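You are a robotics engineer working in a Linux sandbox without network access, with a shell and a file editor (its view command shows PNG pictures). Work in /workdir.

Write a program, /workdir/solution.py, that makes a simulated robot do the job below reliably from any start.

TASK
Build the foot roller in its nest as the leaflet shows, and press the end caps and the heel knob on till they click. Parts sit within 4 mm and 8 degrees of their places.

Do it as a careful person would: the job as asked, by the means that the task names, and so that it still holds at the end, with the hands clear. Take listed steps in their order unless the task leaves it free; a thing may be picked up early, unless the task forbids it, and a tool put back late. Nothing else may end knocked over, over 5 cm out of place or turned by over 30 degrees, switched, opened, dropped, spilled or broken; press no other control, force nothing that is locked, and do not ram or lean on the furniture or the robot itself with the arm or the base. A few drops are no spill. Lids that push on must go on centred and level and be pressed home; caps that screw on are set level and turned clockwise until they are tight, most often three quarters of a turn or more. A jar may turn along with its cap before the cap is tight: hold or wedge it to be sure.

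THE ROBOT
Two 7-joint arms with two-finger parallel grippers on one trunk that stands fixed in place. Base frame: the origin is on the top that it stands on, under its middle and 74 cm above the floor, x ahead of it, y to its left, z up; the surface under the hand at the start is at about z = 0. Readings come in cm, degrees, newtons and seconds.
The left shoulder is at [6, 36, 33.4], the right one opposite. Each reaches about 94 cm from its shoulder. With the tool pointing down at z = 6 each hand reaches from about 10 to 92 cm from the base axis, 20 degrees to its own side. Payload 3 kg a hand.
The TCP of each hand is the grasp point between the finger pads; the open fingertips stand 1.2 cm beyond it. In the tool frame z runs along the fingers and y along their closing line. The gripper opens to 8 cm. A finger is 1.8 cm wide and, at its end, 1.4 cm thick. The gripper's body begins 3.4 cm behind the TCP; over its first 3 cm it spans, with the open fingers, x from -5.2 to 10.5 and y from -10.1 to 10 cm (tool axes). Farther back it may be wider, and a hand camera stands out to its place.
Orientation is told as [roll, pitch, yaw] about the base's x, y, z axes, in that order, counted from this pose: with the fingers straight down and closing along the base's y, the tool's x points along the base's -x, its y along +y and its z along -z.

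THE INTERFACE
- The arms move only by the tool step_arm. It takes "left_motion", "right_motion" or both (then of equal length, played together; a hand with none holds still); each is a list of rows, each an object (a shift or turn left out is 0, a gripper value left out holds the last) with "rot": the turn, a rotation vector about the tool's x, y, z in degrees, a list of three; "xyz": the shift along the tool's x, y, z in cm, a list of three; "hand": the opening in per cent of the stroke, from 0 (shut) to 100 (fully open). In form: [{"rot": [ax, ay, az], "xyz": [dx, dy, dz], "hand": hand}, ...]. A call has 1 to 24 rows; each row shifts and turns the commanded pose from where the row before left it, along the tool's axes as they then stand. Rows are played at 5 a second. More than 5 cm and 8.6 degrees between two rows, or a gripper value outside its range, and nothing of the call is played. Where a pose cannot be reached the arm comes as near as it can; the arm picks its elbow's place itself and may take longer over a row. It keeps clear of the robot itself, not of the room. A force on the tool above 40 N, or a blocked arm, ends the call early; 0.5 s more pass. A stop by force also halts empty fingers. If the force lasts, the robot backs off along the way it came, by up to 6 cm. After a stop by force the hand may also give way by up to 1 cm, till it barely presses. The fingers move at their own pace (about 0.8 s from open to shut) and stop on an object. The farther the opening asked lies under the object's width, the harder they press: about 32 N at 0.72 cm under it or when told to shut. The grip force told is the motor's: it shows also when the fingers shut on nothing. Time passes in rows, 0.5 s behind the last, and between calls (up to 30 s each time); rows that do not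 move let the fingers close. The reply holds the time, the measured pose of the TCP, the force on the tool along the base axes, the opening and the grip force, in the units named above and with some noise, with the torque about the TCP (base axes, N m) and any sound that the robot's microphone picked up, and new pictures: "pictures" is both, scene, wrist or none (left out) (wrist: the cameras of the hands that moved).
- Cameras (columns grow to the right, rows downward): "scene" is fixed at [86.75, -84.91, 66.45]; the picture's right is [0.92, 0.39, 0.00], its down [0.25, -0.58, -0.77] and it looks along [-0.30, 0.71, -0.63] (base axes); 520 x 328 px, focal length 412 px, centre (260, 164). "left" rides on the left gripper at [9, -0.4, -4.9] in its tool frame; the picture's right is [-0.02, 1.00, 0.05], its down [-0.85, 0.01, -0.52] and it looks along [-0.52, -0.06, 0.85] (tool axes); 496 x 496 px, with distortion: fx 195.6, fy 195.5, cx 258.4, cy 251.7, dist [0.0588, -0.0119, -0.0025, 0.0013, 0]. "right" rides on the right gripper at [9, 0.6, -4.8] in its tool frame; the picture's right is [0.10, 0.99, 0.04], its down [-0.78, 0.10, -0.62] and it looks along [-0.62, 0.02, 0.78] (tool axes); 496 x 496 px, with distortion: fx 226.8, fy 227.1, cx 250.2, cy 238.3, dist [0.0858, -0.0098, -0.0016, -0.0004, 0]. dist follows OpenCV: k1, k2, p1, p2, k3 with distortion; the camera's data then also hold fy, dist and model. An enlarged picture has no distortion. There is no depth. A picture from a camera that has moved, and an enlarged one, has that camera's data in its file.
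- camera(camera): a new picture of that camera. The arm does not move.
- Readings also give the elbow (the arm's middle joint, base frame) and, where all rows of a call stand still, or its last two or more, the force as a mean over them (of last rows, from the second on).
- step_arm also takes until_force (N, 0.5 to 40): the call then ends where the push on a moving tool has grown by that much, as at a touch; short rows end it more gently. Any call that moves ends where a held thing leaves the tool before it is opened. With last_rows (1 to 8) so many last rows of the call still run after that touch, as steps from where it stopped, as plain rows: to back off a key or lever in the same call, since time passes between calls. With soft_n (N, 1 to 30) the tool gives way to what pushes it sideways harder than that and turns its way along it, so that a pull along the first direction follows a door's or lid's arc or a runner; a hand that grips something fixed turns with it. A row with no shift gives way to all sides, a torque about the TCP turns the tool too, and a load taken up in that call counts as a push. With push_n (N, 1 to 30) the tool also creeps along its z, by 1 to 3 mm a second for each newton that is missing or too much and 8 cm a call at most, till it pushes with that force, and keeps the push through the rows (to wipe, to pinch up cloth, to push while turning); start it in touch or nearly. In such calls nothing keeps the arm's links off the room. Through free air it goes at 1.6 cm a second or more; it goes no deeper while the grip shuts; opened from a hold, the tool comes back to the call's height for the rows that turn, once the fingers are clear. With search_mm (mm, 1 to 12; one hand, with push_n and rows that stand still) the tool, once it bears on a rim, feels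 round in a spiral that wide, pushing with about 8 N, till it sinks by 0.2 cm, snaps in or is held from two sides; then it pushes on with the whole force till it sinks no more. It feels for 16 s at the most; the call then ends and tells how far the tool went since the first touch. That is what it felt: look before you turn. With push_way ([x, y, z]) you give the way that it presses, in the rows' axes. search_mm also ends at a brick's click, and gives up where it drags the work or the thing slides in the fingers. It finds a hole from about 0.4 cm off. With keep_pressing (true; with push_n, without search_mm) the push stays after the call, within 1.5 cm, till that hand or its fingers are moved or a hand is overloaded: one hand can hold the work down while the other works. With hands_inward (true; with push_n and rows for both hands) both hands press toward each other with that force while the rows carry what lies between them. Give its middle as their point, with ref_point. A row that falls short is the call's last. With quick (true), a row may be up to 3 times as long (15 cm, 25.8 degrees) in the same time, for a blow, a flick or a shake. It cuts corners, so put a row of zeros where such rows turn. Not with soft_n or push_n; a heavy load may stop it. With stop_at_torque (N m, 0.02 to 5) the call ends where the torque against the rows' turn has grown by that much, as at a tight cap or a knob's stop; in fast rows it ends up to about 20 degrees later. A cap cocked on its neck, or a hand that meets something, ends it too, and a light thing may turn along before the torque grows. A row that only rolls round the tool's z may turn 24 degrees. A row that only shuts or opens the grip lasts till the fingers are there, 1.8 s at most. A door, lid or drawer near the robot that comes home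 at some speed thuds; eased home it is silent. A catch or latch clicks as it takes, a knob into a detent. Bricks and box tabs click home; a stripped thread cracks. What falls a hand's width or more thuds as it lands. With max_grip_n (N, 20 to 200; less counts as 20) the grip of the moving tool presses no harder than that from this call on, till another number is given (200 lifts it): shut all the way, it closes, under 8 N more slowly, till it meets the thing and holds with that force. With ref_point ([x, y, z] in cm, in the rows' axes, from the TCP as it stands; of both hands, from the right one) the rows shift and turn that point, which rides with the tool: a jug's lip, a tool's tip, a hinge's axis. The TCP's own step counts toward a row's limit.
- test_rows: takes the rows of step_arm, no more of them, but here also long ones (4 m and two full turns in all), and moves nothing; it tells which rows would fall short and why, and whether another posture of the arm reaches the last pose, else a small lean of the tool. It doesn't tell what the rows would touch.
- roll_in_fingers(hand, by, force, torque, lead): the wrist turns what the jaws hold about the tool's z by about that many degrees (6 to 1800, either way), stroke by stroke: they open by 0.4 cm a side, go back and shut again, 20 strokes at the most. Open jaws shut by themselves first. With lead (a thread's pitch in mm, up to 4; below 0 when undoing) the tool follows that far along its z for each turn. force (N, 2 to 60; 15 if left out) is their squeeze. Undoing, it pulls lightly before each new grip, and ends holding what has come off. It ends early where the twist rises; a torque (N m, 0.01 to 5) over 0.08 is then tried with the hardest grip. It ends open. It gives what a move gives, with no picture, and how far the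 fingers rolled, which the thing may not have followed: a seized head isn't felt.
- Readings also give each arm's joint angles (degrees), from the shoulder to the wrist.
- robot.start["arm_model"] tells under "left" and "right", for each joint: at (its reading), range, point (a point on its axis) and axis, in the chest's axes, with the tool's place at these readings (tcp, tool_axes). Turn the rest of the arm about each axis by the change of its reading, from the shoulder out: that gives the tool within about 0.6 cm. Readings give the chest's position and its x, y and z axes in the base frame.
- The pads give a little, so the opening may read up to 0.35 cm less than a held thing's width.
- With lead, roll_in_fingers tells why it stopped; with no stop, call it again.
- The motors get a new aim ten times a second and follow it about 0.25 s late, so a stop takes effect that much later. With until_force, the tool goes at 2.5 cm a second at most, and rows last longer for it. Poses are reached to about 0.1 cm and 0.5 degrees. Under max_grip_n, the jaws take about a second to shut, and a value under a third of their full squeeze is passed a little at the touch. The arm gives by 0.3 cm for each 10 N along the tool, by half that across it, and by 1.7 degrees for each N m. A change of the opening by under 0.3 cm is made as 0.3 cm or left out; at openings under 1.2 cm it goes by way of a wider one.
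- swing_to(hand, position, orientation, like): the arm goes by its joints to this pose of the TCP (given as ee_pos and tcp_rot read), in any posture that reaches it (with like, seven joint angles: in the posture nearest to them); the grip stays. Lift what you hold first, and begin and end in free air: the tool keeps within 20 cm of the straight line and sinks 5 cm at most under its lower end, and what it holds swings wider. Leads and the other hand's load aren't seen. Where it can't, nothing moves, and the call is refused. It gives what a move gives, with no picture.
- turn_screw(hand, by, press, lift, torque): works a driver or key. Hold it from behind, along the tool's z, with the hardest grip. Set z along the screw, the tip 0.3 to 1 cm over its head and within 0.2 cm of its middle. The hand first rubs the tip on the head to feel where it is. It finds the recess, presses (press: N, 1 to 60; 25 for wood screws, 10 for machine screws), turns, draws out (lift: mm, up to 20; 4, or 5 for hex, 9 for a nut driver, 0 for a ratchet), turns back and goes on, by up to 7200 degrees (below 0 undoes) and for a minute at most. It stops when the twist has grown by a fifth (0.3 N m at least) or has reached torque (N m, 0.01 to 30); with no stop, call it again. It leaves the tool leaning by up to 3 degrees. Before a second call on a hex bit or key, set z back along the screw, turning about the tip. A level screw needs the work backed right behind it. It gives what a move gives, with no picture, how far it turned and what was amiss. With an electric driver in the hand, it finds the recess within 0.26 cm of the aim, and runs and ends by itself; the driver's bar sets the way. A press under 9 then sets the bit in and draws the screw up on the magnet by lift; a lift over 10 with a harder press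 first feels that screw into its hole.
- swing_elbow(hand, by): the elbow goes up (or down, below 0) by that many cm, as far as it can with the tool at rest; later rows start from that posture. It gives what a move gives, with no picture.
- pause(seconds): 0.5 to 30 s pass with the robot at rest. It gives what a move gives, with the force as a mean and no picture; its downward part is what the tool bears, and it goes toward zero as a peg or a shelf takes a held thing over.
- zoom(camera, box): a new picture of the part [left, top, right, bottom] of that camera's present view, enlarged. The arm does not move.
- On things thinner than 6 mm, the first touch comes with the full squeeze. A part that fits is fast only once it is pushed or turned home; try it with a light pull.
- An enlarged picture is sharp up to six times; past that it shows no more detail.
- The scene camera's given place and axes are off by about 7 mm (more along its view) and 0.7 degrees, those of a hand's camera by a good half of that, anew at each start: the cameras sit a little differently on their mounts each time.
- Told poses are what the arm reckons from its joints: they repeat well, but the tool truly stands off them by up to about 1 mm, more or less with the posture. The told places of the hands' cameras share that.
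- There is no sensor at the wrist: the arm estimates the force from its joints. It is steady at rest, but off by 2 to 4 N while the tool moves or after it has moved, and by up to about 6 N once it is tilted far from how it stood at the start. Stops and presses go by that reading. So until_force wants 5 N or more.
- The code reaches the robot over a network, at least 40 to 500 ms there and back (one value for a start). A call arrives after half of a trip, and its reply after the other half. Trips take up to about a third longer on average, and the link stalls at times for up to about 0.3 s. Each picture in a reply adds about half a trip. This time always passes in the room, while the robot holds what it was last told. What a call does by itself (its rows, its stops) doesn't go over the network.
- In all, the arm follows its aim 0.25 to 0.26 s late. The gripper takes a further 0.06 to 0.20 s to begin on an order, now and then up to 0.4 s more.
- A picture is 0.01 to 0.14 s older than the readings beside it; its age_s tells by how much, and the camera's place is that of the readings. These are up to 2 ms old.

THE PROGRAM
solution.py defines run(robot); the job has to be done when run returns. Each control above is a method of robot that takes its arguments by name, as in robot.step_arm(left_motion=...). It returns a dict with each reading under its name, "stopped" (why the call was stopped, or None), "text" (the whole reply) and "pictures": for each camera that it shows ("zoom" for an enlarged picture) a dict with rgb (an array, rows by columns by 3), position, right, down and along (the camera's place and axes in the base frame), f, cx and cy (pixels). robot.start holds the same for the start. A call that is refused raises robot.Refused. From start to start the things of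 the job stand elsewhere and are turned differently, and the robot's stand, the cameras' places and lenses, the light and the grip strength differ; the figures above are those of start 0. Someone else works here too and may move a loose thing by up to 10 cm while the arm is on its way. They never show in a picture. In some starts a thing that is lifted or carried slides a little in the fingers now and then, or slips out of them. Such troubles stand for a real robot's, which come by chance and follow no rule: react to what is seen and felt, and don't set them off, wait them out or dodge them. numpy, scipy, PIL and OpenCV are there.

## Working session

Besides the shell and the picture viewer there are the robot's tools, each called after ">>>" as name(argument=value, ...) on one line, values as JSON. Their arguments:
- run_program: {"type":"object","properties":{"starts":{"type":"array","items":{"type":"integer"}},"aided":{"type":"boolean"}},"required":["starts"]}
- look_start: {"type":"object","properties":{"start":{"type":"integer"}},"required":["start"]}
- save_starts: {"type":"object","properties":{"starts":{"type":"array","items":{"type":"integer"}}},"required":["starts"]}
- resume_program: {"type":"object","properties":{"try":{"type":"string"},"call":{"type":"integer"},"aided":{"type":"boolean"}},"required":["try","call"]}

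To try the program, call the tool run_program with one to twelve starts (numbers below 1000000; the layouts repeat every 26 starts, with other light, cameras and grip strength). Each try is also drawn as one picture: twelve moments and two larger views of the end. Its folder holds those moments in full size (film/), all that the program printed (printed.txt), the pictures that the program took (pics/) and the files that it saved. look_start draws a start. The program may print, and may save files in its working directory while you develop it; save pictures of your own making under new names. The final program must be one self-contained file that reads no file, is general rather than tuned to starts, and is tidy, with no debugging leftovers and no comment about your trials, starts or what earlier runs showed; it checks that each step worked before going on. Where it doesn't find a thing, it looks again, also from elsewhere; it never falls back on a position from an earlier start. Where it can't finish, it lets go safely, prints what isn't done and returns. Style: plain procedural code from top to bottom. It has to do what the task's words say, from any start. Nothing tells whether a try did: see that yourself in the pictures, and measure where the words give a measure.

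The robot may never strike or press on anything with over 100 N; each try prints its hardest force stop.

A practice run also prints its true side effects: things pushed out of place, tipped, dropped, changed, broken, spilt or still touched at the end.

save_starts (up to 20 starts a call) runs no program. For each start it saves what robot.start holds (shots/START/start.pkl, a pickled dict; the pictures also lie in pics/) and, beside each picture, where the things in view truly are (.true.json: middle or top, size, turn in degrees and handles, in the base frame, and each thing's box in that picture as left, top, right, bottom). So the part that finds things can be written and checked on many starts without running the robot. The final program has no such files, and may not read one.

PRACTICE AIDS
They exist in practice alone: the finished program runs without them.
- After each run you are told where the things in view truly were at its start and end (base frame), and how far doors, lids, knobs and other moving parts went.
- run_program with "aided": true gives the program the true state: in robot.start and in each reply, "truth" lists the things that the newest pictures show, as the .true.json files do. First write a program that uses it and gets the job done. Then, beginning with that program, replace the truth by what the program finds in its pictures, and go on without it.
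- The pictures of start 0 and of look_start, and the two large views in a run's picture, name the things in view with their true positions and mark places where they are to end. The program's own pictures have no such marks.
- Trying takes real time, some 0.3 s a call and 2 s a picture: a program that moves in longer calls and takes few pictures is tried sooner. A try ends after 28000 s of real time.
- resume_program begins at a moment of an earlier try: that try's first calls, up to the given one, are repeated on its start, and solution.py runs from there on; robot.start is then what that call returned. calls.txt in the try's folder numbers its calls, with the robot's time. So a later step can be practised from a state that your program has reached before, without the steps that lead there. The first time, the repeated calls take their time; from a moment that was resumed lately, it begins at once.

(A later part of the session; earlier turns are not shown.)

View /workdir/v/a.png

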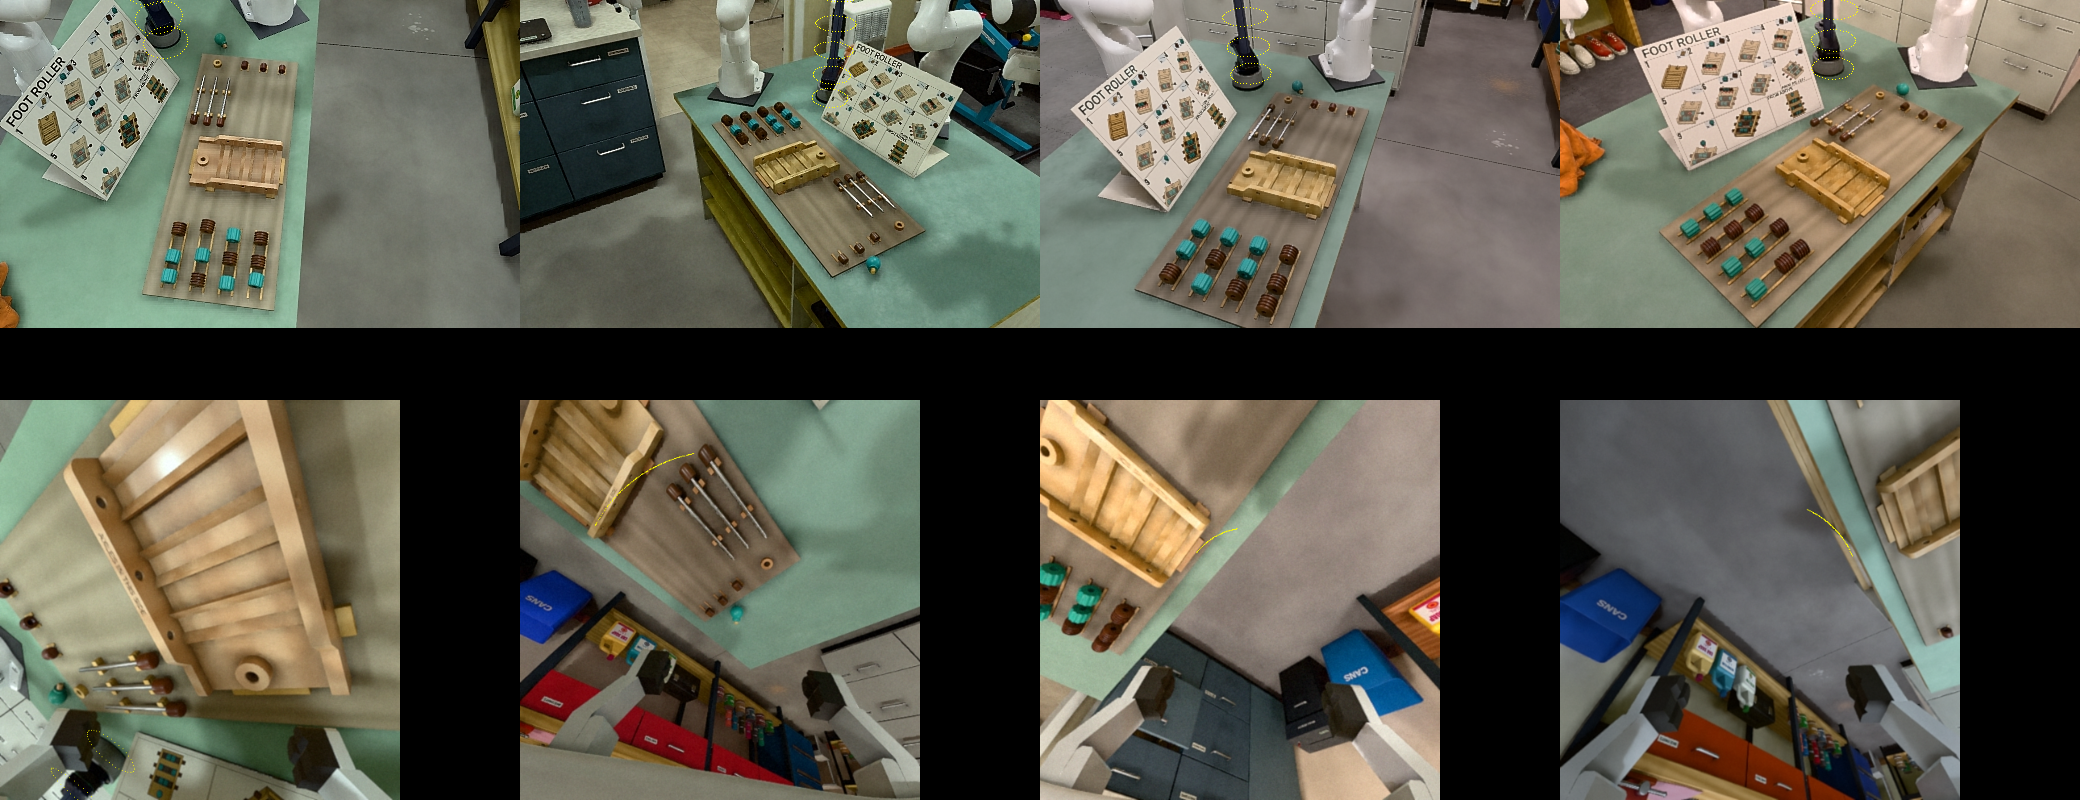

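```bash
cd /workdir && wc -l src/*.py && cat src/1_core.py
```

```text
  430 src/1_core.py
  159 src/2_see.py
  152 src/3_frame.py
  268 src/4_parts.py
  312 src/5_handle.py
  289 src/6_job.py
   39 src/dbg.py
   36 src/e7.py
   12 src/e8.py
    9 src/e9.py
 1706 total
"""Builds the foot roller: three rows of rollers with their axles, the end caps, the heel knob.

Lengths are in cm and angles in degrees. Work coordinates have their origin on the board under
the middle of the frame's middle row, x away from the knob's socket and y toward the side from
which the axles go in. They are scaled with the kit, so that the rows lie 6 apart.
"""
from itertools import product

import cv2
import numpy as np
from scipy.ndimage import gaussian_filter, gaussian_filter1d
from scipy.spatial.transform import Rotation

X, Y, Z = np.eye(3)
HANDS = ("left", "right")
OTHER = {"left": "right", "right": "left"}
SIDE = {"left": 1, "right": -1}

# The kit, in work coordinates.
ROWS = (6.0, 0.0, -6.0)
WALL_IN, WALL_OUT, WALL_TOP, WALL_LOW = 5.958, 7.131, 4.068, 2.314
HOLE_Z, ROLLER_Z, TABLE_Z = 2.95, 2.75, -0.5
ROLLER_LENGTH, AXLE_TIP = 2.895, 16.8
SOCKET = np.array([-11.817, 0.0, 2.325])
HOLDER = np.array([-14.0, 35.3, 1.3])
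FRAME_BOXES = np.array(
    [((-14.21, -6, 0), (9.07, 6, 1.017)), ((-13.2, -1.4, 0), (-10.4, 1.4, SOCKET[2]))]
    + [((x0, y, 0), (9.08, y + WALL_OUT - WALL_IN, top)) for y in (-WALL_OUT, WALL_IN)
       for x0, top in ((-14.27, WALL_LOW), (-8.95, 3.3), (-8.33, WALL_TOP))]
    + [((x + dx, -6, 0), (x + dx + 0.12, 6, 1.923)) for x in ROWS for dx in (-1.71, 1.59)])
BOARD_BOXES = np.array(
    [((-19.8, -35.8, -1), (11, 38.8, 0)), ((-15.5, -8.3, 0), (10.2, 8.3, 0.7)),
     ((-15.2, 34.1, 0), (-12.8, 36.5, 1.3))]
    + [((x - 1.4, 33.8, 0), (x + 1.4, 36.8, 0.3)) for x in (6.3, 0.4, -5.5)]
    + [((x - 1.1, y - 0.5, 0), (x + 1.1, y + 0.5, 1.6))
       for x in (-9.3, -13.2, -17.1) for y in (15.5, 24.2)])
LEAFLET_WIDTH, LEAFLET_SLANT, LEAFLET_LEAN = 41.0, 30.0, 31.0

# Each part is turned about its axis: convex pieces, given as (place along the axis, radius).
# A part's centre is where it is gripped. The axis points to the tip, the bore or the peg.
BALL = [(-1.75 * np.cos(t), 1.75 * np.sin(t)) for t in np.linspace(0.1, 3.04, 16)]
SHAPES = {
    "brown": [[(-1.447, 1.7), (1.447, 1.7)]],
    "teal": [[(-1.447, 1.66), (1.447, 1.66)]],
    "axle": [[(-1.03, 0.6), (-0.9, 0.88), (-0.6, 1.05), (1.02, 1.05)],
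             [(1.02, 0.36), (AXLE_TIP - 0.7, 0.36), (AXLE_TIP, 0.12)]],
    "cap": [[(-1.05, 0.6), (-0.92, 0.88), (-0.62, 1.05), (1.05, 1.05)]],
    "knob": [BALL, [(1.6, 0.7), (2.0, 1.05), (2.45, 1.15)], [(2.45, 0.55), (3.4, 0.55), (3.55, 0.42)]],
}

COLOURS = ("brown", "teal")
PATTERN = (("brown", "teal", "teal", "brown"), ("teal", "brown", "brown", "teal"), ("brown", "teal", "teal", "brown"))
GRIP_DEPTH = {"brown": 0.45, "teal": 0.45, "axle": 0.35, "cap": 0.6, "knob": 0.15}
STORES = {"brown": (-4, -25), "teal": (-4, -25), "axle": (-8, 21), "cap": (-4, 39), "knob": (-4, 39)}
STAGES = ((2, 15), (2, 22), (-2, 28), (2, -14), (-9, -14), (-4, -26))
LEANS = [(-25, 0), (0, 25), (15, 0), (0, -25), (0, 0), (-20, 30), (-20, -30), (25, 25), (25, -25)]
NUDGES = ((0, 0), (0, -0.22), (0, 0.22), (0, 0), (0.22, 0), (-0.22, 0), (0, -0.45), (0, 0.45))
COUNT = {"brown": 6, "teal": 6, "axle": 3, "cap": 3, "knob": 1}
HOVER = 5.0
SURE = 0.4  # the least score at which a part counts as seen

NOW = {}      # the latest readings
ARM = {}      # each arm's joints
ORDERED = {}  # the pose that each hand was last told to take
EYE = {}      # each hand camera's mount and its correction
WORK = {}     # where the frame and the leaflet stand
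HELD = {}     # what each hand holds, in tool coordinates
PARTS = []    # the parts seen so far, in base coordinates
MISSED = []   # the places where a grip has failed


# ---------------------------------------------------------------- geometry

def norm(v):
    return np.linalg.norm(v, axis=-1)


def unit(v):
    return v / (norm(v)[..., None] + 1e-12)


def turn(axis, degrees=1.0):
    return Rotation.from_rotvec(np.radians(degrees) * np.asarray(axis)).as_matrix()


def angle(a, b):
    return np.degrees(np.arccos(np.clip(unit(a) @ unit(b), -1, 1)))


def basis(axis, up):
    """Axes with x along axis and z as near to up as can be."""
    across = unit(np.cross(up + [1e-6, 2e-6, 0], axis))
    return np.c_[axis, across, np.cross(axis, across)]


def circle_round(axis):
    turns = np.linspace(0, 2 * np.pi, 40, endpoint=False)
    return np.c_[np.cos(turns), np.sin(turns)] @ basis(axis, Z).T[1:]


def to_base(point):
    return WORK["origin"] + WORK["scale"] * np.asarray(point, float) @ WORK["axes"].T


def to_work(point):
    return (point - WORK["origin"]) @ WORK["axes"] / WORK["scale"]


def heading_of(way):
    x, y, _ = way @ WORK["axes"]
    return np.degrees(np.arctan2(y, x))


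def tool_axes(heading, lean=0.0, roll=0.0):
    """Fingers down with the camera toward heading; a lean over 0 lowers the camera."""
    return WORK["axes"] @ turn(Z, heading) @ turn(X, roll) @ turn(Y, lean) @ np.diag([1.0, -1, -1])


def note(reply):
    heard = str(reply.get("heard", ""))
    NOW.update(reply, clicks=NOW.get("clicks", 0) + ("snap" in heard or "click" in heard))
    if reply.get("stopped") or heard: log("   !!", str(reply.get("stopped")).replace("the force on the tool changed by as much as was asked; the commanded pose now lies on the row's line, as far along as the tool got", "touch"), heard) #D
    return reply


def pose(hand):
    tilt = Rotation.from_euler("xyz", NOW[hand + "_tcp_rot"], degrees=True).as_matrix()
    return np.array(NOW[hand + "_ee_pos"], float), tilt @ np.diag([-1.0, 1, -1])


def joints(hand):
    return np.array(NOW[hand + "_joint angles"], float)


def opening(hand):
    return NOW[hand + "_grip_width"]


def force(hand):
    return np.array(NOW[hand + "_wrist_force"], float)


def carried(part, place, axes):
    """A part given in tool coordinates, in base coordinates."""
    return dict(part, centre=place + axes @ part["centre"], axis=axes @ part["axis"])


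def in_tool(part, place, axes):
    return dict(part, centre=(part["centre"] - place) @ axes, axis=part["axis"] @ axes)


def pieces(kind):
    return [WORK["scale"] * np.array(piece) for piece in SHAPES[kind]]


def width_of(kind):
    return 2 * pieces(kind)[0][:, 1].max()


# ---------------------------------------------------------------- the arms

def load_arms(start):
    for hand in HANDS:
        arm = {key: np.array(value, float) for key, value in start["arm_model"][hand].items()}
        arm["point"] += start["chest position"]
        arm["tcp"] += start["chest position"]
        arm["axis"] = unit(arm["axis"])
        arm["tool_axes"] = Rotation.from_matrix(arm["tool_axes"].T).as_matrix()
        ARM[hand], ORDERED[hand] = arm, pose(hand)


def forward(hand, q):
    """The tool's place and axes, and each joint's point and axis, at joint angles q."""
    arm = ARM[hand]
    turns = Rotation.from_rotvec(np.radians(q - arm["at"])[:, None] * arm["axis"]).as_matrix()
    total, shift, points, ways = np.eye(3), np.zeros(3), [], []
    for point, way, step in zip(arm["point"], arm["axis"], turns):
        points.append(total @ point + shift)
        ways.append(total @ way)
        total = total @ step
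        shift = points[-1] - total @ point
    return total @ arm["tcp"] + shift, total @ arm["tool_axes"], np.array(points), np.array(ways)


def solve(hand, place, axes, q):
    """Joint angles near q for a pose, well inside their ranges and with the elbow up, or None."""
    low = ARM[hand]["range"][:, 0] + [10, 8, 10, 32, 10, 6, 5]
    high = ARM[hand]["range"][:, 1] - [10, 8, 10, 8, 10, 6, 5]
    upright = np.array([0, 0, 1e-5, 0, 1e-6, 0, 0])
    q = np.array(q, float)
    for _ in range(60):
        at, stand, points, ways = forward(hand, q)
        error = np.r_[place - at, 20 * Rotation.from_matrix(axes @ stand.T).as_rotvec()]
        jacobian = np.radians(np.c_[np.cross(ways, at - points), 20 * ways])
        over = np.clip(q, low, high) - q
        limit = 0.01 * (over != 0)
        damping = np.diag(limit + upright + 2e-5 + 1e-4 * min(error @ error, 30))
        step = np.linalg.solve(jacobian @ jacobian.T + damping,
                               jacobian @ error + limit * over - upright * q)
        q += step * 20 / max(20, abs(step).max())
        if abs(step).max() < 0.1:
            break
    return q if norm(error) + 0.05 * abs(over).max() < 0.15 else None


def postures(hand, place, axes):
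    """The postures that reach a pose, the most upright one first."""
    out = place - 21 * axes[:, 2] - ARM[hand]["point"][0]
    if norm(out) > 81:
        return []
    azimuth = np.degrees(np.arctan2(out[1], out[0]))
    yaw = np.degrees(np.arctan2(-axes[0, 1], axes[1, 1]))
    wrist = (SIDE[hand] * (yaw - azimuth) + 225) % 360 - 225
    found = [solve(hand, place, axes, [-SIDE[hand] * azimuth, 30, 0, 110, 0, 40, last])
             for last in (wrist, wrist - 360, wrist + 360) if -245 < last < 155]
    return sorted((q for q in found if q is not None and abs(q[2]) < 30 and abs(q[4]) < 85), key=lambda q: abs(q[2]))


# ---------------------------------------------------------------- keeping clear

def part_balls(part):
    """Balls (x, y, z, radius) that stand for a part."""
    balls = []
    for piece in pieces(part["kind"]):
        first, last = piece[0, 0], piece[-1, 0]
        along = np.linspace(first, last, 12) if last - first > 5 else [(first + last) / 2]
        balls += [(*(part["centre"] + t * part["axis"]), 1.05 * piece[:, 1].max()) for t in along]
    return np.array(balls)


def hand_balls(hand, place, axes, width, load=None):
    """Balls for a gripper and its load."""
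    half = width / 2
    balls = [(x, side * (half + y), z, 0.25) for x in (-0.65, 0.65) for side in (-1, 1)
             for y, z in ((0.25, 0.95), (1.15, 0.9), (1.2, -0.4))]
    balls += [(0, side * (half + 1.4), -2.2, 1.1) for side in (-1, 1)]
    balls += [(0, y, z, radius) for y in np.linspace(-8.2, 8.2, 9) for z, radius in ((-5.5, 2.6), (-8.5, 3))]
    balls += [(x, y, -3.9, 0.7) for x in (-1.5, 1.5) for y in (-9.8, 9.8)]
    balls += [(-4.5, y, z, 1.1) for y in (-1, 1) for z in (-4.6, -7.2)]
    balls += [(0, 0, -13.5, 5), (0, 0, -18, 5.2), (0, 0, -24, 5.2), (6, 0, -8.5, 1.8)]
    balls += [(*(EYE[hand]["place"] - 1.6 * EYE[hand]["axes"][:, 2]), 2.8)]
    balls = np.vstack([balls] + ([part_balls(load)] if load else []))
    return np.c_[place + balls[:, :3] @ axes.T, balls[:, 3]]


def arm_balls(hand, q):
    """Balls for the elbow, the forearm and the wrist."""
    _, _, points, ways = forward(hand, q)
    elbow, wrist, left = points[3], points[5], ways[5]
    back = ways[4] * np.sign(ways[4] @ (elbow - wrist))
    return np.array([(*elbow, 10), (*wrist, 5.8), (*(wrist + 8 * left), 5.6),
                     (*(wrist + 10 * back + 7 * left), 5), (*(wrist + 20 * back + left), 6.5),
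                     (*(wrist + 29 * back), 7), (*(wrist + points[6]) / 2, 5.2)])


def body_balls(hand, q):
    place, axes = forward(hand, q)[:2]
    return np.r_[hand_balls(hand, place, axes, opening(hand), HELD.get(hand)), arm_balls(hand, q)]


def box_gap(excess):
    return norm(np.maximum(excess, 0)) + np.minimum(excess.max(-1), 0)


def ball_gap(balls, others):
    return (norm(balls[:, None, :3] - others[:, :3]) - balls[:, None, 3] - others[:, 3]).min()


def leaflet_gap(points):
    front, along, up = np.moveaxis((points - WORK["leaflet"][0]) @ WORK["leaflet"][1], -1, 0)
    cos, sin = np.cos(np.radians(LEAFLET_LEAN)), np.sin(np.radians(LEAFLET_LEAN))
    return np.max([front * cos + up * sin, abs(along) - LEAFLET_WIDTH / 2 - 1,
                   up - LEAFLET_SLANT * cos, -front - 20], 0) - 0.4 - 0.04 * up.clip(0, 26)


def clearance(balls):
    """The least gap between balls and the table, the kit, the leaflet and the robot's feet."""
    points, scale = balls[:, :3], WORK["scale"]
    local = to_work(points)
    boxes = np.r_[FRAME_BOXES, BOARD_BOXES]
    excess = np.maximum(boxes[:, 0] - local[:, None], local[:, None] - boxes[:, 1])
    gaps = [scale * (local[:, 2] - TABLE_Z), scale * box_gap(excess).min(1), leaflet_gap(points)]
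    for part in PARTS:
        along = (points - part["centre"]) @ part["axis"]
        out = norm(points - part["centre"] - along[:, None] * part["axis"])
        for piece in pieces(part["kind"]):
            beyond = np.maximum(piece[0, 0] - along, along - piece[-1, 0])
            gaps.append(box_gap(np.c_[beyond, out - piece[:, 1].max()]))
    feet = [(0, 0, z, 7) for z in range(0, 70, 6)]
    feet += [(*ARM[hand]["point"][0, :2], z, radius) for hand in HANDS
             for z, radius in ((0, 10), (7, 8), (14, 7), (21, 7.5), (33, 11))]
    return min((np.min(gaps, 0) - balls[:, 3]).min(), ball_gap(balls, np.array(feet)))


def reach(hand, poses, width, margin=0.0, beside=None):
    """Joint angles at the first pose, from which the arm passes through all poses, or None."""
    def free(balls, gap):
        return clearance(np.vstack(balls)) > gap and (beside is None or ball_gap(np.vstack(balls), beside) > 2)

    if not free([hand_balls(hand, place, axes, width) for place, axes in poses], margin):
        return None
    for first in postures(hand, *poses[0]):
        path = [first]
        for place, axes in poses[1:]:
            q = solve(hand, place, axes, path[-1])
            if q is None or abs(q - path[-1]).max() > 60:
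                break
            path.append(q)
        if len(path) == len(poses) and free([arm_balls(hand, q) for q in path], max(margin, 1)):
            return first
    return None


# ---------------------------------------------------------------- moving

def twist(stand, axes):
    return Rotation.from_matrix(stand.T @ axes).as_rotvec(degrees=True)


def rows_along(hand, poses):
    return [{"xyz": ((place - start) @ stand).tolist(), "rot": twist(stand, axes).tolist()}
            for (start, stand), (place, axes) in zip([ORDERED[hand]] + poses, poses)]


def between(first, last, share):
    return first[0] + share * (last[0] - first[0]), first[1] @ turn(twist(first[1], last[1]), share)


def line_to(hand, place, axes, count):
    return [between(ORDERED[hand], (place, axes), (i + 1) / count) for i in range(count)]


def play(robot, ways, **options):
    """Moves one hand or both through their poses, one pose a row; tells whether nothing stopped them."""
    rows = {hand + "_motion": rows_along(hand, way) for hand, way in ways.items()}
    stopped = note(robot.step_arm(**rows, **options))["stopped"]
    ORDERED.update({hand: pose(hand) if stopped else way[-1] for hand, way in ways.items()})
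    return not stopped


def glide(robot, hand, place, axes=None, step=2.0, **options):
    """A short straight move, by step each row; tells whether the tool got there."""
    start, stand = ORDERED[hand]
    axes = stand if axes is None else axes
    count = int(min(max(norm(place - start) / step, norm(twist(stand, axes)) / 6), 23)) + 1
    free = play(robot, {hand: line_to(hand, place, axes, count)}, **options)
    short = norm(pose(hand)[0] - place) > 0.4
    if free and norm(pose(hand)[0] - place) > 0.25: log("   glide off", hand, (pose(hand)[0] - place) @ WORK["axes"], force(hand) @ WORK["axes"]) #D
    if short and norm(force(hand)) < 5:
        ORDERED[hand] = pose(hand)
    return free and not short


def set_jaws(robot, hand, width):
    note(robot.step_arm(**{hand + "_motion": [{"hand": float(np.clip(width / 0.08, 0, 100))}]}))


def route(hand, goal):
    """Poses, each with its posture, that lead to the goal posture clear of everything; or None.

    Only close to its two ends may the way pass as near to things as those ends lie.
    """
    start, other = joints(hand), body_balls(OTHER[hand], joints(OTHER[hand]))
    ends = np.array([forward(hand, q)[0] for q in (start, goal)])

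    def gap(balls):
        return min(clearance(balls), ball_gap(balls, other) - 1)

    def hand_gap(place, axes):
        return gap(hand_balls(hand, place, axes, opening(hand), HELD.get(hand)))

    hand_gaps = np.array([hand_gap(*forward(hand, q)[:2]) for q in (start, goal)]) - 0.2
    arm_gaps = np.array([gap(arm_balls(hand, q)) for q in (start, goal)]) - 0.3
    ahead, aside = WORK["axes"][:, 0], SIDE[hand] * WORK["axes"][:, 1]
    detours = sorted((up * Z + out * ahead + back * aside
                      for up, out, back in product((0, 3, 7, 14, 24), (0, 9, 20), (0, 15, -10))), key=norm)
    shares = np.linspace(0, 1, 4 + int(max(abs(goal - start).max() / 8, norm(ends[1] - ends[0]) / 2)))
    arch = [(share, np.sin(np.pi * share)) for share in shares]
    gate = [(0, 0), (0, 0.3), (0, 0.6)] + [(share, 1) for share in shares] + [(1, 0.6), (1, 0.3), (1, 0)]
    for margin, detour, stops in product((2.0, 1.0), detours, (arch, gate)):
        path = []
        for share, out in stops:
            q = start + share * (goal - start)
            place, axes = ends[0] + share * (ends[1] - ends[0]) + out * detour, forward(hand, q)[1]
            away = margin * norm(place - ends)
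            if hand_gap(place, axes) < min(margin, *(hand_gaps + 0.15 * away)):
                break
            q = solve(hand, place, axes, q)
            if q is None or gap(arm_balls(hand, q)) < min(margin, *(arm_gaps + 0.02 * away)):
                break
            path.append((place, axes, q))
        else:
            return path
    return None


def travel(robot, hand, goal, alone=True):
    """Leads the tool to where a posture has it, by default with the other arm out of the way.

    It starts and stops softly. The elbow sags on a long way, so it is raised after each stretch.
    """
    path = route(hand, goal) if not alone or park(robot, OTHER[hand]) else None
    if path is None:
        log("   no route", hand) #D
        return False
    step = 1.8 if hand in HELD else 2.8
    rows = np.cumsum([0] + [max(norm(b[0] - a[0]) / step, norm(twist(a[1], b[1])) / 5, 1e-6)
                            for a, b in zip(path, path[1:])])
    even = np.linspace(0, 1, int(rows[-1]) + 3)[1:]
    stops = np.interp(even - 0.09 * np.sin(2 * np.pi * even), rows / rows[-1], range(len(path))) * (1 - 1e-9)
    for stretch in np.array_split(stops, len(stops) // 24 + 1):
        poses = [between(path[int(stop)], path[int(stop) + 1], stop % 1) for stop in stretch]
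        ORDERED[hand] = pose(hand)
        tried = robot.test_rows(**{hand + "_motion": rows_along(hand, poses)})
        if hand + " hand would fall short" in tried: log("   would fall short", hand, joints(hand), goal.round(), tried[hand + " hand would fall short"]) #D
        if hand + " hand would fall short" in tried or not play(robot, {hand: poses}):
            return False
        if abs(joints(hand)[2]) > abs(path[round(stretch[-1])][2][2]) + 22:
            note(robot.swing_elbow(hand=hand, by=20))
    ORDERED[hand] = pose(hand)
    if abs(joints(hand) - goal).max() > 35 or norm(pose(hand)[0] - path[-1][0]) > 0.3 or clearance(arm_balls(hand, joints(hand))) < 2: log("   posture", hand, goal.round(), joints(hand).round(), pose(hand)[0] - poses[-1][0], clearance(arm_balls(hand, joints(hand)))) #D
    return norm(pose(hand)[0] - path[-1][0]) < 1


def park(robot, hand):
    out = to_base([10, 45 * SIDE[hand], 0]) - ARM[hand]["point"][0]
    q = np.array([-SIDE[hand] * np.degrees(np.arctan2(out[1], out[0])) - 50, -28, 0, 150, 0, 58, -45])
    return norm(forward(hand, q)[0] - pose(hand)[0]) < 3 or travel(robot, hand, q, alone=False)
```

```bash
cd /workdir && cat src/5_handle.py
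```

```text
# ---------------------------------------------------------------- looking round

def forget(part):
    PARTS[:] = [other for other in PARTS if other is not part]


def loose(*kinds):
    return [part for part in PARTS if part["kind"] in kinds and not part.get("fitted")]


def misses(part):
    return sum(norm(place - part["centre"]) < 1.2 for place in MISSED)


def frame_ball():
    return np.array([[*to_base([-2.5, 0, 2]), 16]])


def look_at(robot, hand, target, headings, distances, balls=None, leans=LEANS):
    """A picture of the target from an empty hand that goes there for it, or None."""
    q = lookout(hand, target, headings, leans, distances)
    if q is None or not travel(robot, hand, q):
        return None
    if opening(hand) < 7.5:
        set_jaws(robot, hand, 8)
    return snap(robot, hand, balls)


def measure_frame(robot):
    """Finds the frame and the leaflet, and calibrates both hand cameras on the frame."""
    overview = [as_view(picture, camera) for camera, picture in robot.start["pictures"].items()]
    for v in overview: keep(v, "start") #D
    for _ in range(3):
        find_board(overview)
        find_leaflet(overview)
        views = [look_at(robot, hand, to_base([-2.5, 0, 2]), [30 + 60 * i], [21], frame_ball(), LEANS[i % 4:] + LEANS)
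                 for hand in HANDS for i in range(6)]
        share = fit_frame(list(filter(None, views)), [3, 3, 1, 3, 0.04], (0.5, 0.35, 0.25, 0.2, 0.15), True, True)
        log("frame", share, len(list(filter(None, views))), WORK["origin"], -heading_of(X), WORK["scale"] * 100, EYE["left"]["error"], EYE["right"]["error"]) #D
        if share > 0.7:
            note_board_colour(list(filter(None, views)) + overview)
            return True
        for hand in HANDS:
            overview += filter(None, [look_at(robot, hand, WORK["origin"], range(0, 360, 60), [40, 30])])
            park(robot, hand)
        overview.append(as_view(robot.camera(camera="scene")["pictures"]["scene"], "scene"))
    return False


def survey(robot, kinds, middle, facing=1):
    """Looks for loose parts of these kinds round a place."""
    headings = [facing * heading for heading in (90, 60, 120, 30, -90, -60, -120, 0, 180)]
    for hand in sorted(HANDS, key=lambda hand: -SIDE[hand] * middle[1]):
        view = look_at(robot, hand, to_base([*middle, 1]), headings, [25, 32])
        if view:
            find_parts(view, kinds, middle, (18, 14))
            keep(view, "survey", kinds=kinds, middle=middle); log("survey", hand, kinds, middle, [(k, len(loose(k))) for k in kinds]) #D
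            return


def search(robot, kind, near):
    """Looks over the board and the table round it, outward from near, till all parts of this kind are seen."""
    places = [(x, y) for x in (-4, -26) for y in range(-54, 55, 18) if x > -20 or abs(y) > 30]
    places = [tuple(near)] + sorted(places, key=lambda place: norm(np.subtract(place, near)))
    for middle, facing in product(places, (1, -1)):
        survey(robot, (kind,), middle, facing)
        if sum(part["kind"] == kind and misses(part) < 3 for part in PARTS) >= COUNT[kind]:
            return


# ---------------------------------------------------------------- planning a grip

def aim(load, axes, centre, axis):
    """The tool's pose, turned from axes as little as can be, that lays its load at centre along axis."""
    now = axes @ load["axis"]
    if load["kind"] in COLOURS and now @ axis < 0:
        axis = -axis
    axes = turn(unit(np.cross(now, axis) + 1e-9 * Z), angle(now, axis)) @ axes
    return centre - axes @ load["centre"], axes


def grips(part):
    """Poses of the tool that grip a part, the plainest first."""
    kind = part["kind"]
    if kind == "axle":
        stands = [(180, 0), (180, 10), (180, -15), (0, 0), (0, -25)]
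    elif abs(part["axis"][2]) > 0.7:
        stands = [(spin, lean) for lean in (0, -44, 24) for spin in range(0, 360, 45)]
    elif kind == "knob":
        stands = [(spin, lean) for spin in (0, 25, -25, 180, 55, -55, 125, -125) for lean in (-44, -34, 0, 20)]
    else:
        stands = [(spin, lean) for spins in ((180, 0), (90, -90)) for lean in (0, 12, -25) for spin in spins]
    for roll, (spin, lean), shy in product((0, 6, -6, 12, -12, 22, -22), stands, (0, 0.25)):
        axes = tool_axes(heading_of(part["axis"]) + spin, lean, roll)
        place = part["centre"] - (GRIP_DEPTH[kind] + shy) * axes[:, 2]
        yield place - (0.15 if kind == "axle" else 0) * part["axis"], axes


def delivery(hand, load, goal):
    """The posture from which a load can be brought along the way that a goal gives, or None."""
    for roll, heading in product((0, 8, -8, 20, -20), goal["headings"]):
        stand = tool_axes(heading, 0, roll)
        place, axes = aim(load, stand, np.zeros(3), WORK["axes"] @ goal["axis"])
        if norm(twist(stand, axes)) < goal["lean"]:
            poses = [(place + centre, axes) for centre in to_base(goal["way"])]
            q = reach(hand, poses, width_of(load["kind"]) + 0.6)
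            if q is not None:
                return q
    return None


def plan_grip(part, goal):
    """A hand, its posture over the part, its gripping pose and its opening, that suit the goal; or None."""
    widths = width_of(part["kind"]) + np.array([1.4, 0.7, 0.25])
    poses = [grip for grip in grips(part) if clearance(hand_balls("left", *grip, widths[-1])) > 0]
    for hand, (place, axes) in product(goal["hands"], poses):
        if delivery(hand, in_tool(part, place, axes), goal) is not None:
            for width in widths:
                q = reach(hand, [(place + HOVER * Z, axes), (place, axes)], width)
                if q is not None:
                    return hand, q, (place, axes), width
    return None


def in_the_way(part, goal):
    return norm((to_work(part_balls(part)[:, :3])[:, None] - goal["way"])[..., :2]).min() < 4.5


def plan_move(part, goal, wanted):
    """How to grip a part, and the stage to lay it on first if it is not wanted or cannot be gripped for the goal."""
    forget(part)
    plan, stage = wanted and plan_grip(part, goal), None
    if not plan:
        relays = ((plan_grip(part, stage), stage) for lying, stage in stages(part["kind"])
                  if not in_the_way(lying, goal) and (not wanted or plan_grip(lying, goal)))
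        plan, stage = next((relay for relay in relays if relay[0]), (None, None))
    PARTS.append(part)
    return plan, stage


def next_move(kind, goal):
    """The part to take next, with its plan: one in the goal's way, one of this kind, or one that crowds it."""
    wanted = sorted(loose(kind), key=lambda part: (misses(part) // 2, norm(to_work(part["centre"]) - goal["way"][0])))
    others = [part for part in loose(*COUNT) if misses(part) < 3]
    blocking = [part for part in others if in_the_way(part, goal) or in_frame(*to_work(part["centre"])[:2])]
    crowding = [part for first in wanted for part in others
                if part["kind"] != kind and ball_gap(part_balls(part), part_balls(first)) < 4]
    for part in blocking + wanted + crowding:
        t0 = time.process_time() #D
        plan, stage = plan_move(part, goal, part["kind"] == kind)
        log("fetch", show(part), plan and (plan[0], plan[1].round().astype(int).tolist(), np.round(WORK["axes"].T @ plan[2][1][:, 2], 2).tolist(), round(float(plan[3]), 2)), stage and stage["way"][1], time.process_time() - t0) #D
        if plan:
            return part, plan, stage
    return None, None, None


def stages(kind):
    """Free places on the board to lay a part down: the part as it would lie, and the goal for that."""
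    for dip, (x, y), heading in product((None, 25), STAGES, (90, -90, 60, -60, 180)):
        lying, part = resting(kind, x, y, heading), resting(kind, x, y, heading, dip)
        balls = part_balls(lying)
        if clearance(balls + [0, 0, 1, 0]) > 0 and (abs(to_work(balls[:, :3])[:, :2] + [4, 0]) < [12, 33]).all():
            centre = to_work(part["centre"]) + 0.1 * Z
            yield lying, {"hands": sorted(HANDS, key=lambda hand: -SIDE[hand] * y), "lean": 50,
                          "way": [centre + HOVER * Z, centre], "axis": part["axis"] @ WORK["axes"],
                          "headings": [heading + spin for spin in (180, 0, 90, -90)]}


# ---------------------------------------------------------------- taking and carrying

def holds(hand):
    """Whether the fingers still have their load; if not, it is noted where it went missing."""
    if hand in HELD and opening(hand) < 0.25 * width_of(HELD[hand]["kind"]):
        WORK["lost"] = HELD[hand]["kind"], to_work(pose(hand)[0])[:2]
        log("   LOST", hand, HELD[hand]["kind"], to_work(pose(hand)[0])) #D
        del HELD[hand]
    return hand in HELD


def load_at(hand):
    return to_work(carried(HELD[hand], *pose(hand))["centre"])


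def move_load(robot, hand, point, axis, step=1.0, **options):
    """Moves what the hand holds to a point and lays it along an axis, both in work coordinates."""
    if not holds(hand):
        return False
    place, axes = aim(HELD[hand], ORDERED[hand][1], to_base(point), WORK["axes"] @ axis)
    return glide(robot, hand, place, axes, step, **options)


def rise(robot, hand, height=HOVER):
    glide(robot, hand, pose(hand)[0] + height * Z, step=1.0)


def let_go(robot, hand, fitted=False):
    """Opens the fingers and lifts the hand; tells whether they still had their load."""
    if norm(ORDERED[hand][0] - pose(hand)[0]) > 0.15:
        glide(robot, hand, *pose(hand), step=0.3)
    had = holds(hand)
    if had:
        PARTS.append(dict(carried(HELD.pop(hand), *pose(hand)), fitted=fitted))
        set_jaws(robot, hand, opening(hand) + 0.8)
        log("  let go", show(PARTS[-1])) #D
    rise(robot, hand)
    return had


def snap_part(robot, hand, part, margin=1.8):
    return snap(robot, hand, part_balls(part) + [0, 0, 0, margin])


def inspect(robot, hand):
    """Measures how the load sits in the fingers, in which it may have slid.

    One picture tells a slight tilt poorly from a shift, so only a plain tilt is believed.
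    """
    place, axes = pose(hand)
    guess = carried(HELD[hand], place, axes)
    view = snap_part(robot, hand, guess, 1.2)
    true = true_of(robot, guess) #D
    across = np.cross(axes[:, 1], unit(guess["centre"] - view["place"]))
    nearer = slide(view, guess, np.arange(-1, 1.05, 0.1)[:, None] * across)
    swivel = 4 if guess["kind"] == "knob" else 0
    round_ = basis(guess["axis"], axes[:, 1])
    fits = [fit_part(view, shifted(nearer, round_, [0, 0, 0, 0, 3 * a, 3 * b]), axes, [0.3, 0.05, 0.3, swivel, 4, swivel])
            for a, b in product({0, -swivel, swivel}, repeat=2)]
    part = max(fits, key=lambda fit: fit["score"])
    free = part #D
    if guess["kind"] in (*COLOURS, "cap") and angle(part["axis"], guess["axis"]) < 6:
        part = fit_part(view, nearer, axes, [0.3, 0.05, 0.3, 0, 0, 0])
    keep(view, "held", guess=guess, fit=part, true=true); log("   inspect", part["kind"], part["score"], (part["centre"] - guess["centre"]) @ axes, (57 * (free["axis"] - guess["axis"]) @ axes).round(1), "guess err", err_of(guess, axes), opening(hand)) #D
    if part["score"] > SURE and norm(part["centre"] - guess["centre"]) < 1.5 * part["score"]:
        HELD[hand] = in_tool(part, place, axes)


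def pick(robot, part, hand, q, grip, width):
    """Looks at a part from close by and takes it, if it still lies as the plan supposed."""
    kind, load = part["kind"], in_tool(part, *grip)
    if not travel(robot, hand, q):
        return False
    set_jaws(robot, hand, 8)
    x, y, _ = to_work(part["centre"])
    view = snap_part(robot, hand, part)
    seen = find_near(view, kind, x, y)
    keep(view, "close", guess=dict(part), fit=seen, true=true_of(robot, part)); log("  close", hand, show(seen), "err", err_of(seen, WORK["axes"])) #D
    if seen["score"] < SURE + (0.1 if misses(part) == 0 else -0.1):
        forget(part)
        WORK["lost"] = kind, (x, y)
        return False
    place, axes = aim(load, grip[1], seen["centre"], seen["axis"])
    part.update(seen)
    if norm(place - grip[0]) > 0.8 or angle(axes[:, 1], grip[1][:, 1]) + angle(axes[:, 2], grip[1][:, 2]) > 15:
        return False
    set_jaws(robot, hand, width)
    if glide(robot, hand, place + 3.2 * Z, axes, until_force=10) and glide(robot, hand, place, step=0.4, until_force=10):
        set_jaws(robot, hand, 0)
        log("  grip", opening(hand), width_of(kind), NOW[hand + "_finger_force"], force(hand)) #D
        if abs(opening(hand) - width_of(kind)) < 0.2 * width_of(kind):
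            forget(part)
            HELD[hand] = in_tool(seen, *pose(hand))
            HELD[hand]["centre"][1] = 0
            if kind != "knob":
                HELD[hand]["axis"] = unit(HELD[hand]["axis"] * (Y if abs(load["axis"][1]) > 0.7 else X + Z))
        else:
            set_jaws(robot, hand, width)
    rise(robot, hand)
    return hand in HELD


def carry(robot, hand, goal):
    """Brings the load to the start of the goal's way and sees how it then sits in the fingers."""
    q = delivery(hand, HELD[hand], goal) if holds(hand) else None
    if q is None or not travel(robot, hand, q) or not holds(hand):
        return False
    inspect(robot, hand)
    return delivery(hand, HELD[hand], goal) is not None


def set_down(robot, hand, stage=None):
    """Lays the load on a free place of the board, or at worst on whatever is under it."""
    if not holds(hand):
        return
    stage = stage or next((goal for _, goal in stages(HELD[hand]["kind"]) if delivery(hand, HELD[hand], goal) is not None), None)
    if stage and carry(robot, hand, stage):
        move_load(robot, hand, stage["way"][0], stage["axis"])
    if holds(hand):
        lowest = min(to_work(ball[:3])[2] - ball[3] for ball in part_balls(carried(HELD[hand], *pose(hand))))
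        glide(robot, hand, pose(hand)[0] - lowest * WORK["scale"] * Z, step=0.25, until_force=7)
        let_go(robot, hand)


def fetch(robot, kind, goal):
    """Brings a part of this kind to the start of the goal's way; returns the hand that has it, or None."""
    for _ in range(12):
        if "lost" in WORK:
            search(robot, *WORK.pop("lost"))
        if all(misses(part) >= 3 for part in loose(kind)):
            search(robot, kind, STORES[kind])
        part, plan, stage = next_move(kind, goal)
        if not plan:
            return None
        hand = plan[0]
        if not pick(robot, part, *plan):
            MISSED.append(part["centre"])
        elif not stage and carry(robot, hand, goal):
            return hand
        if holds(hand):
            set_down(robot, hand, stage)
    return None
```

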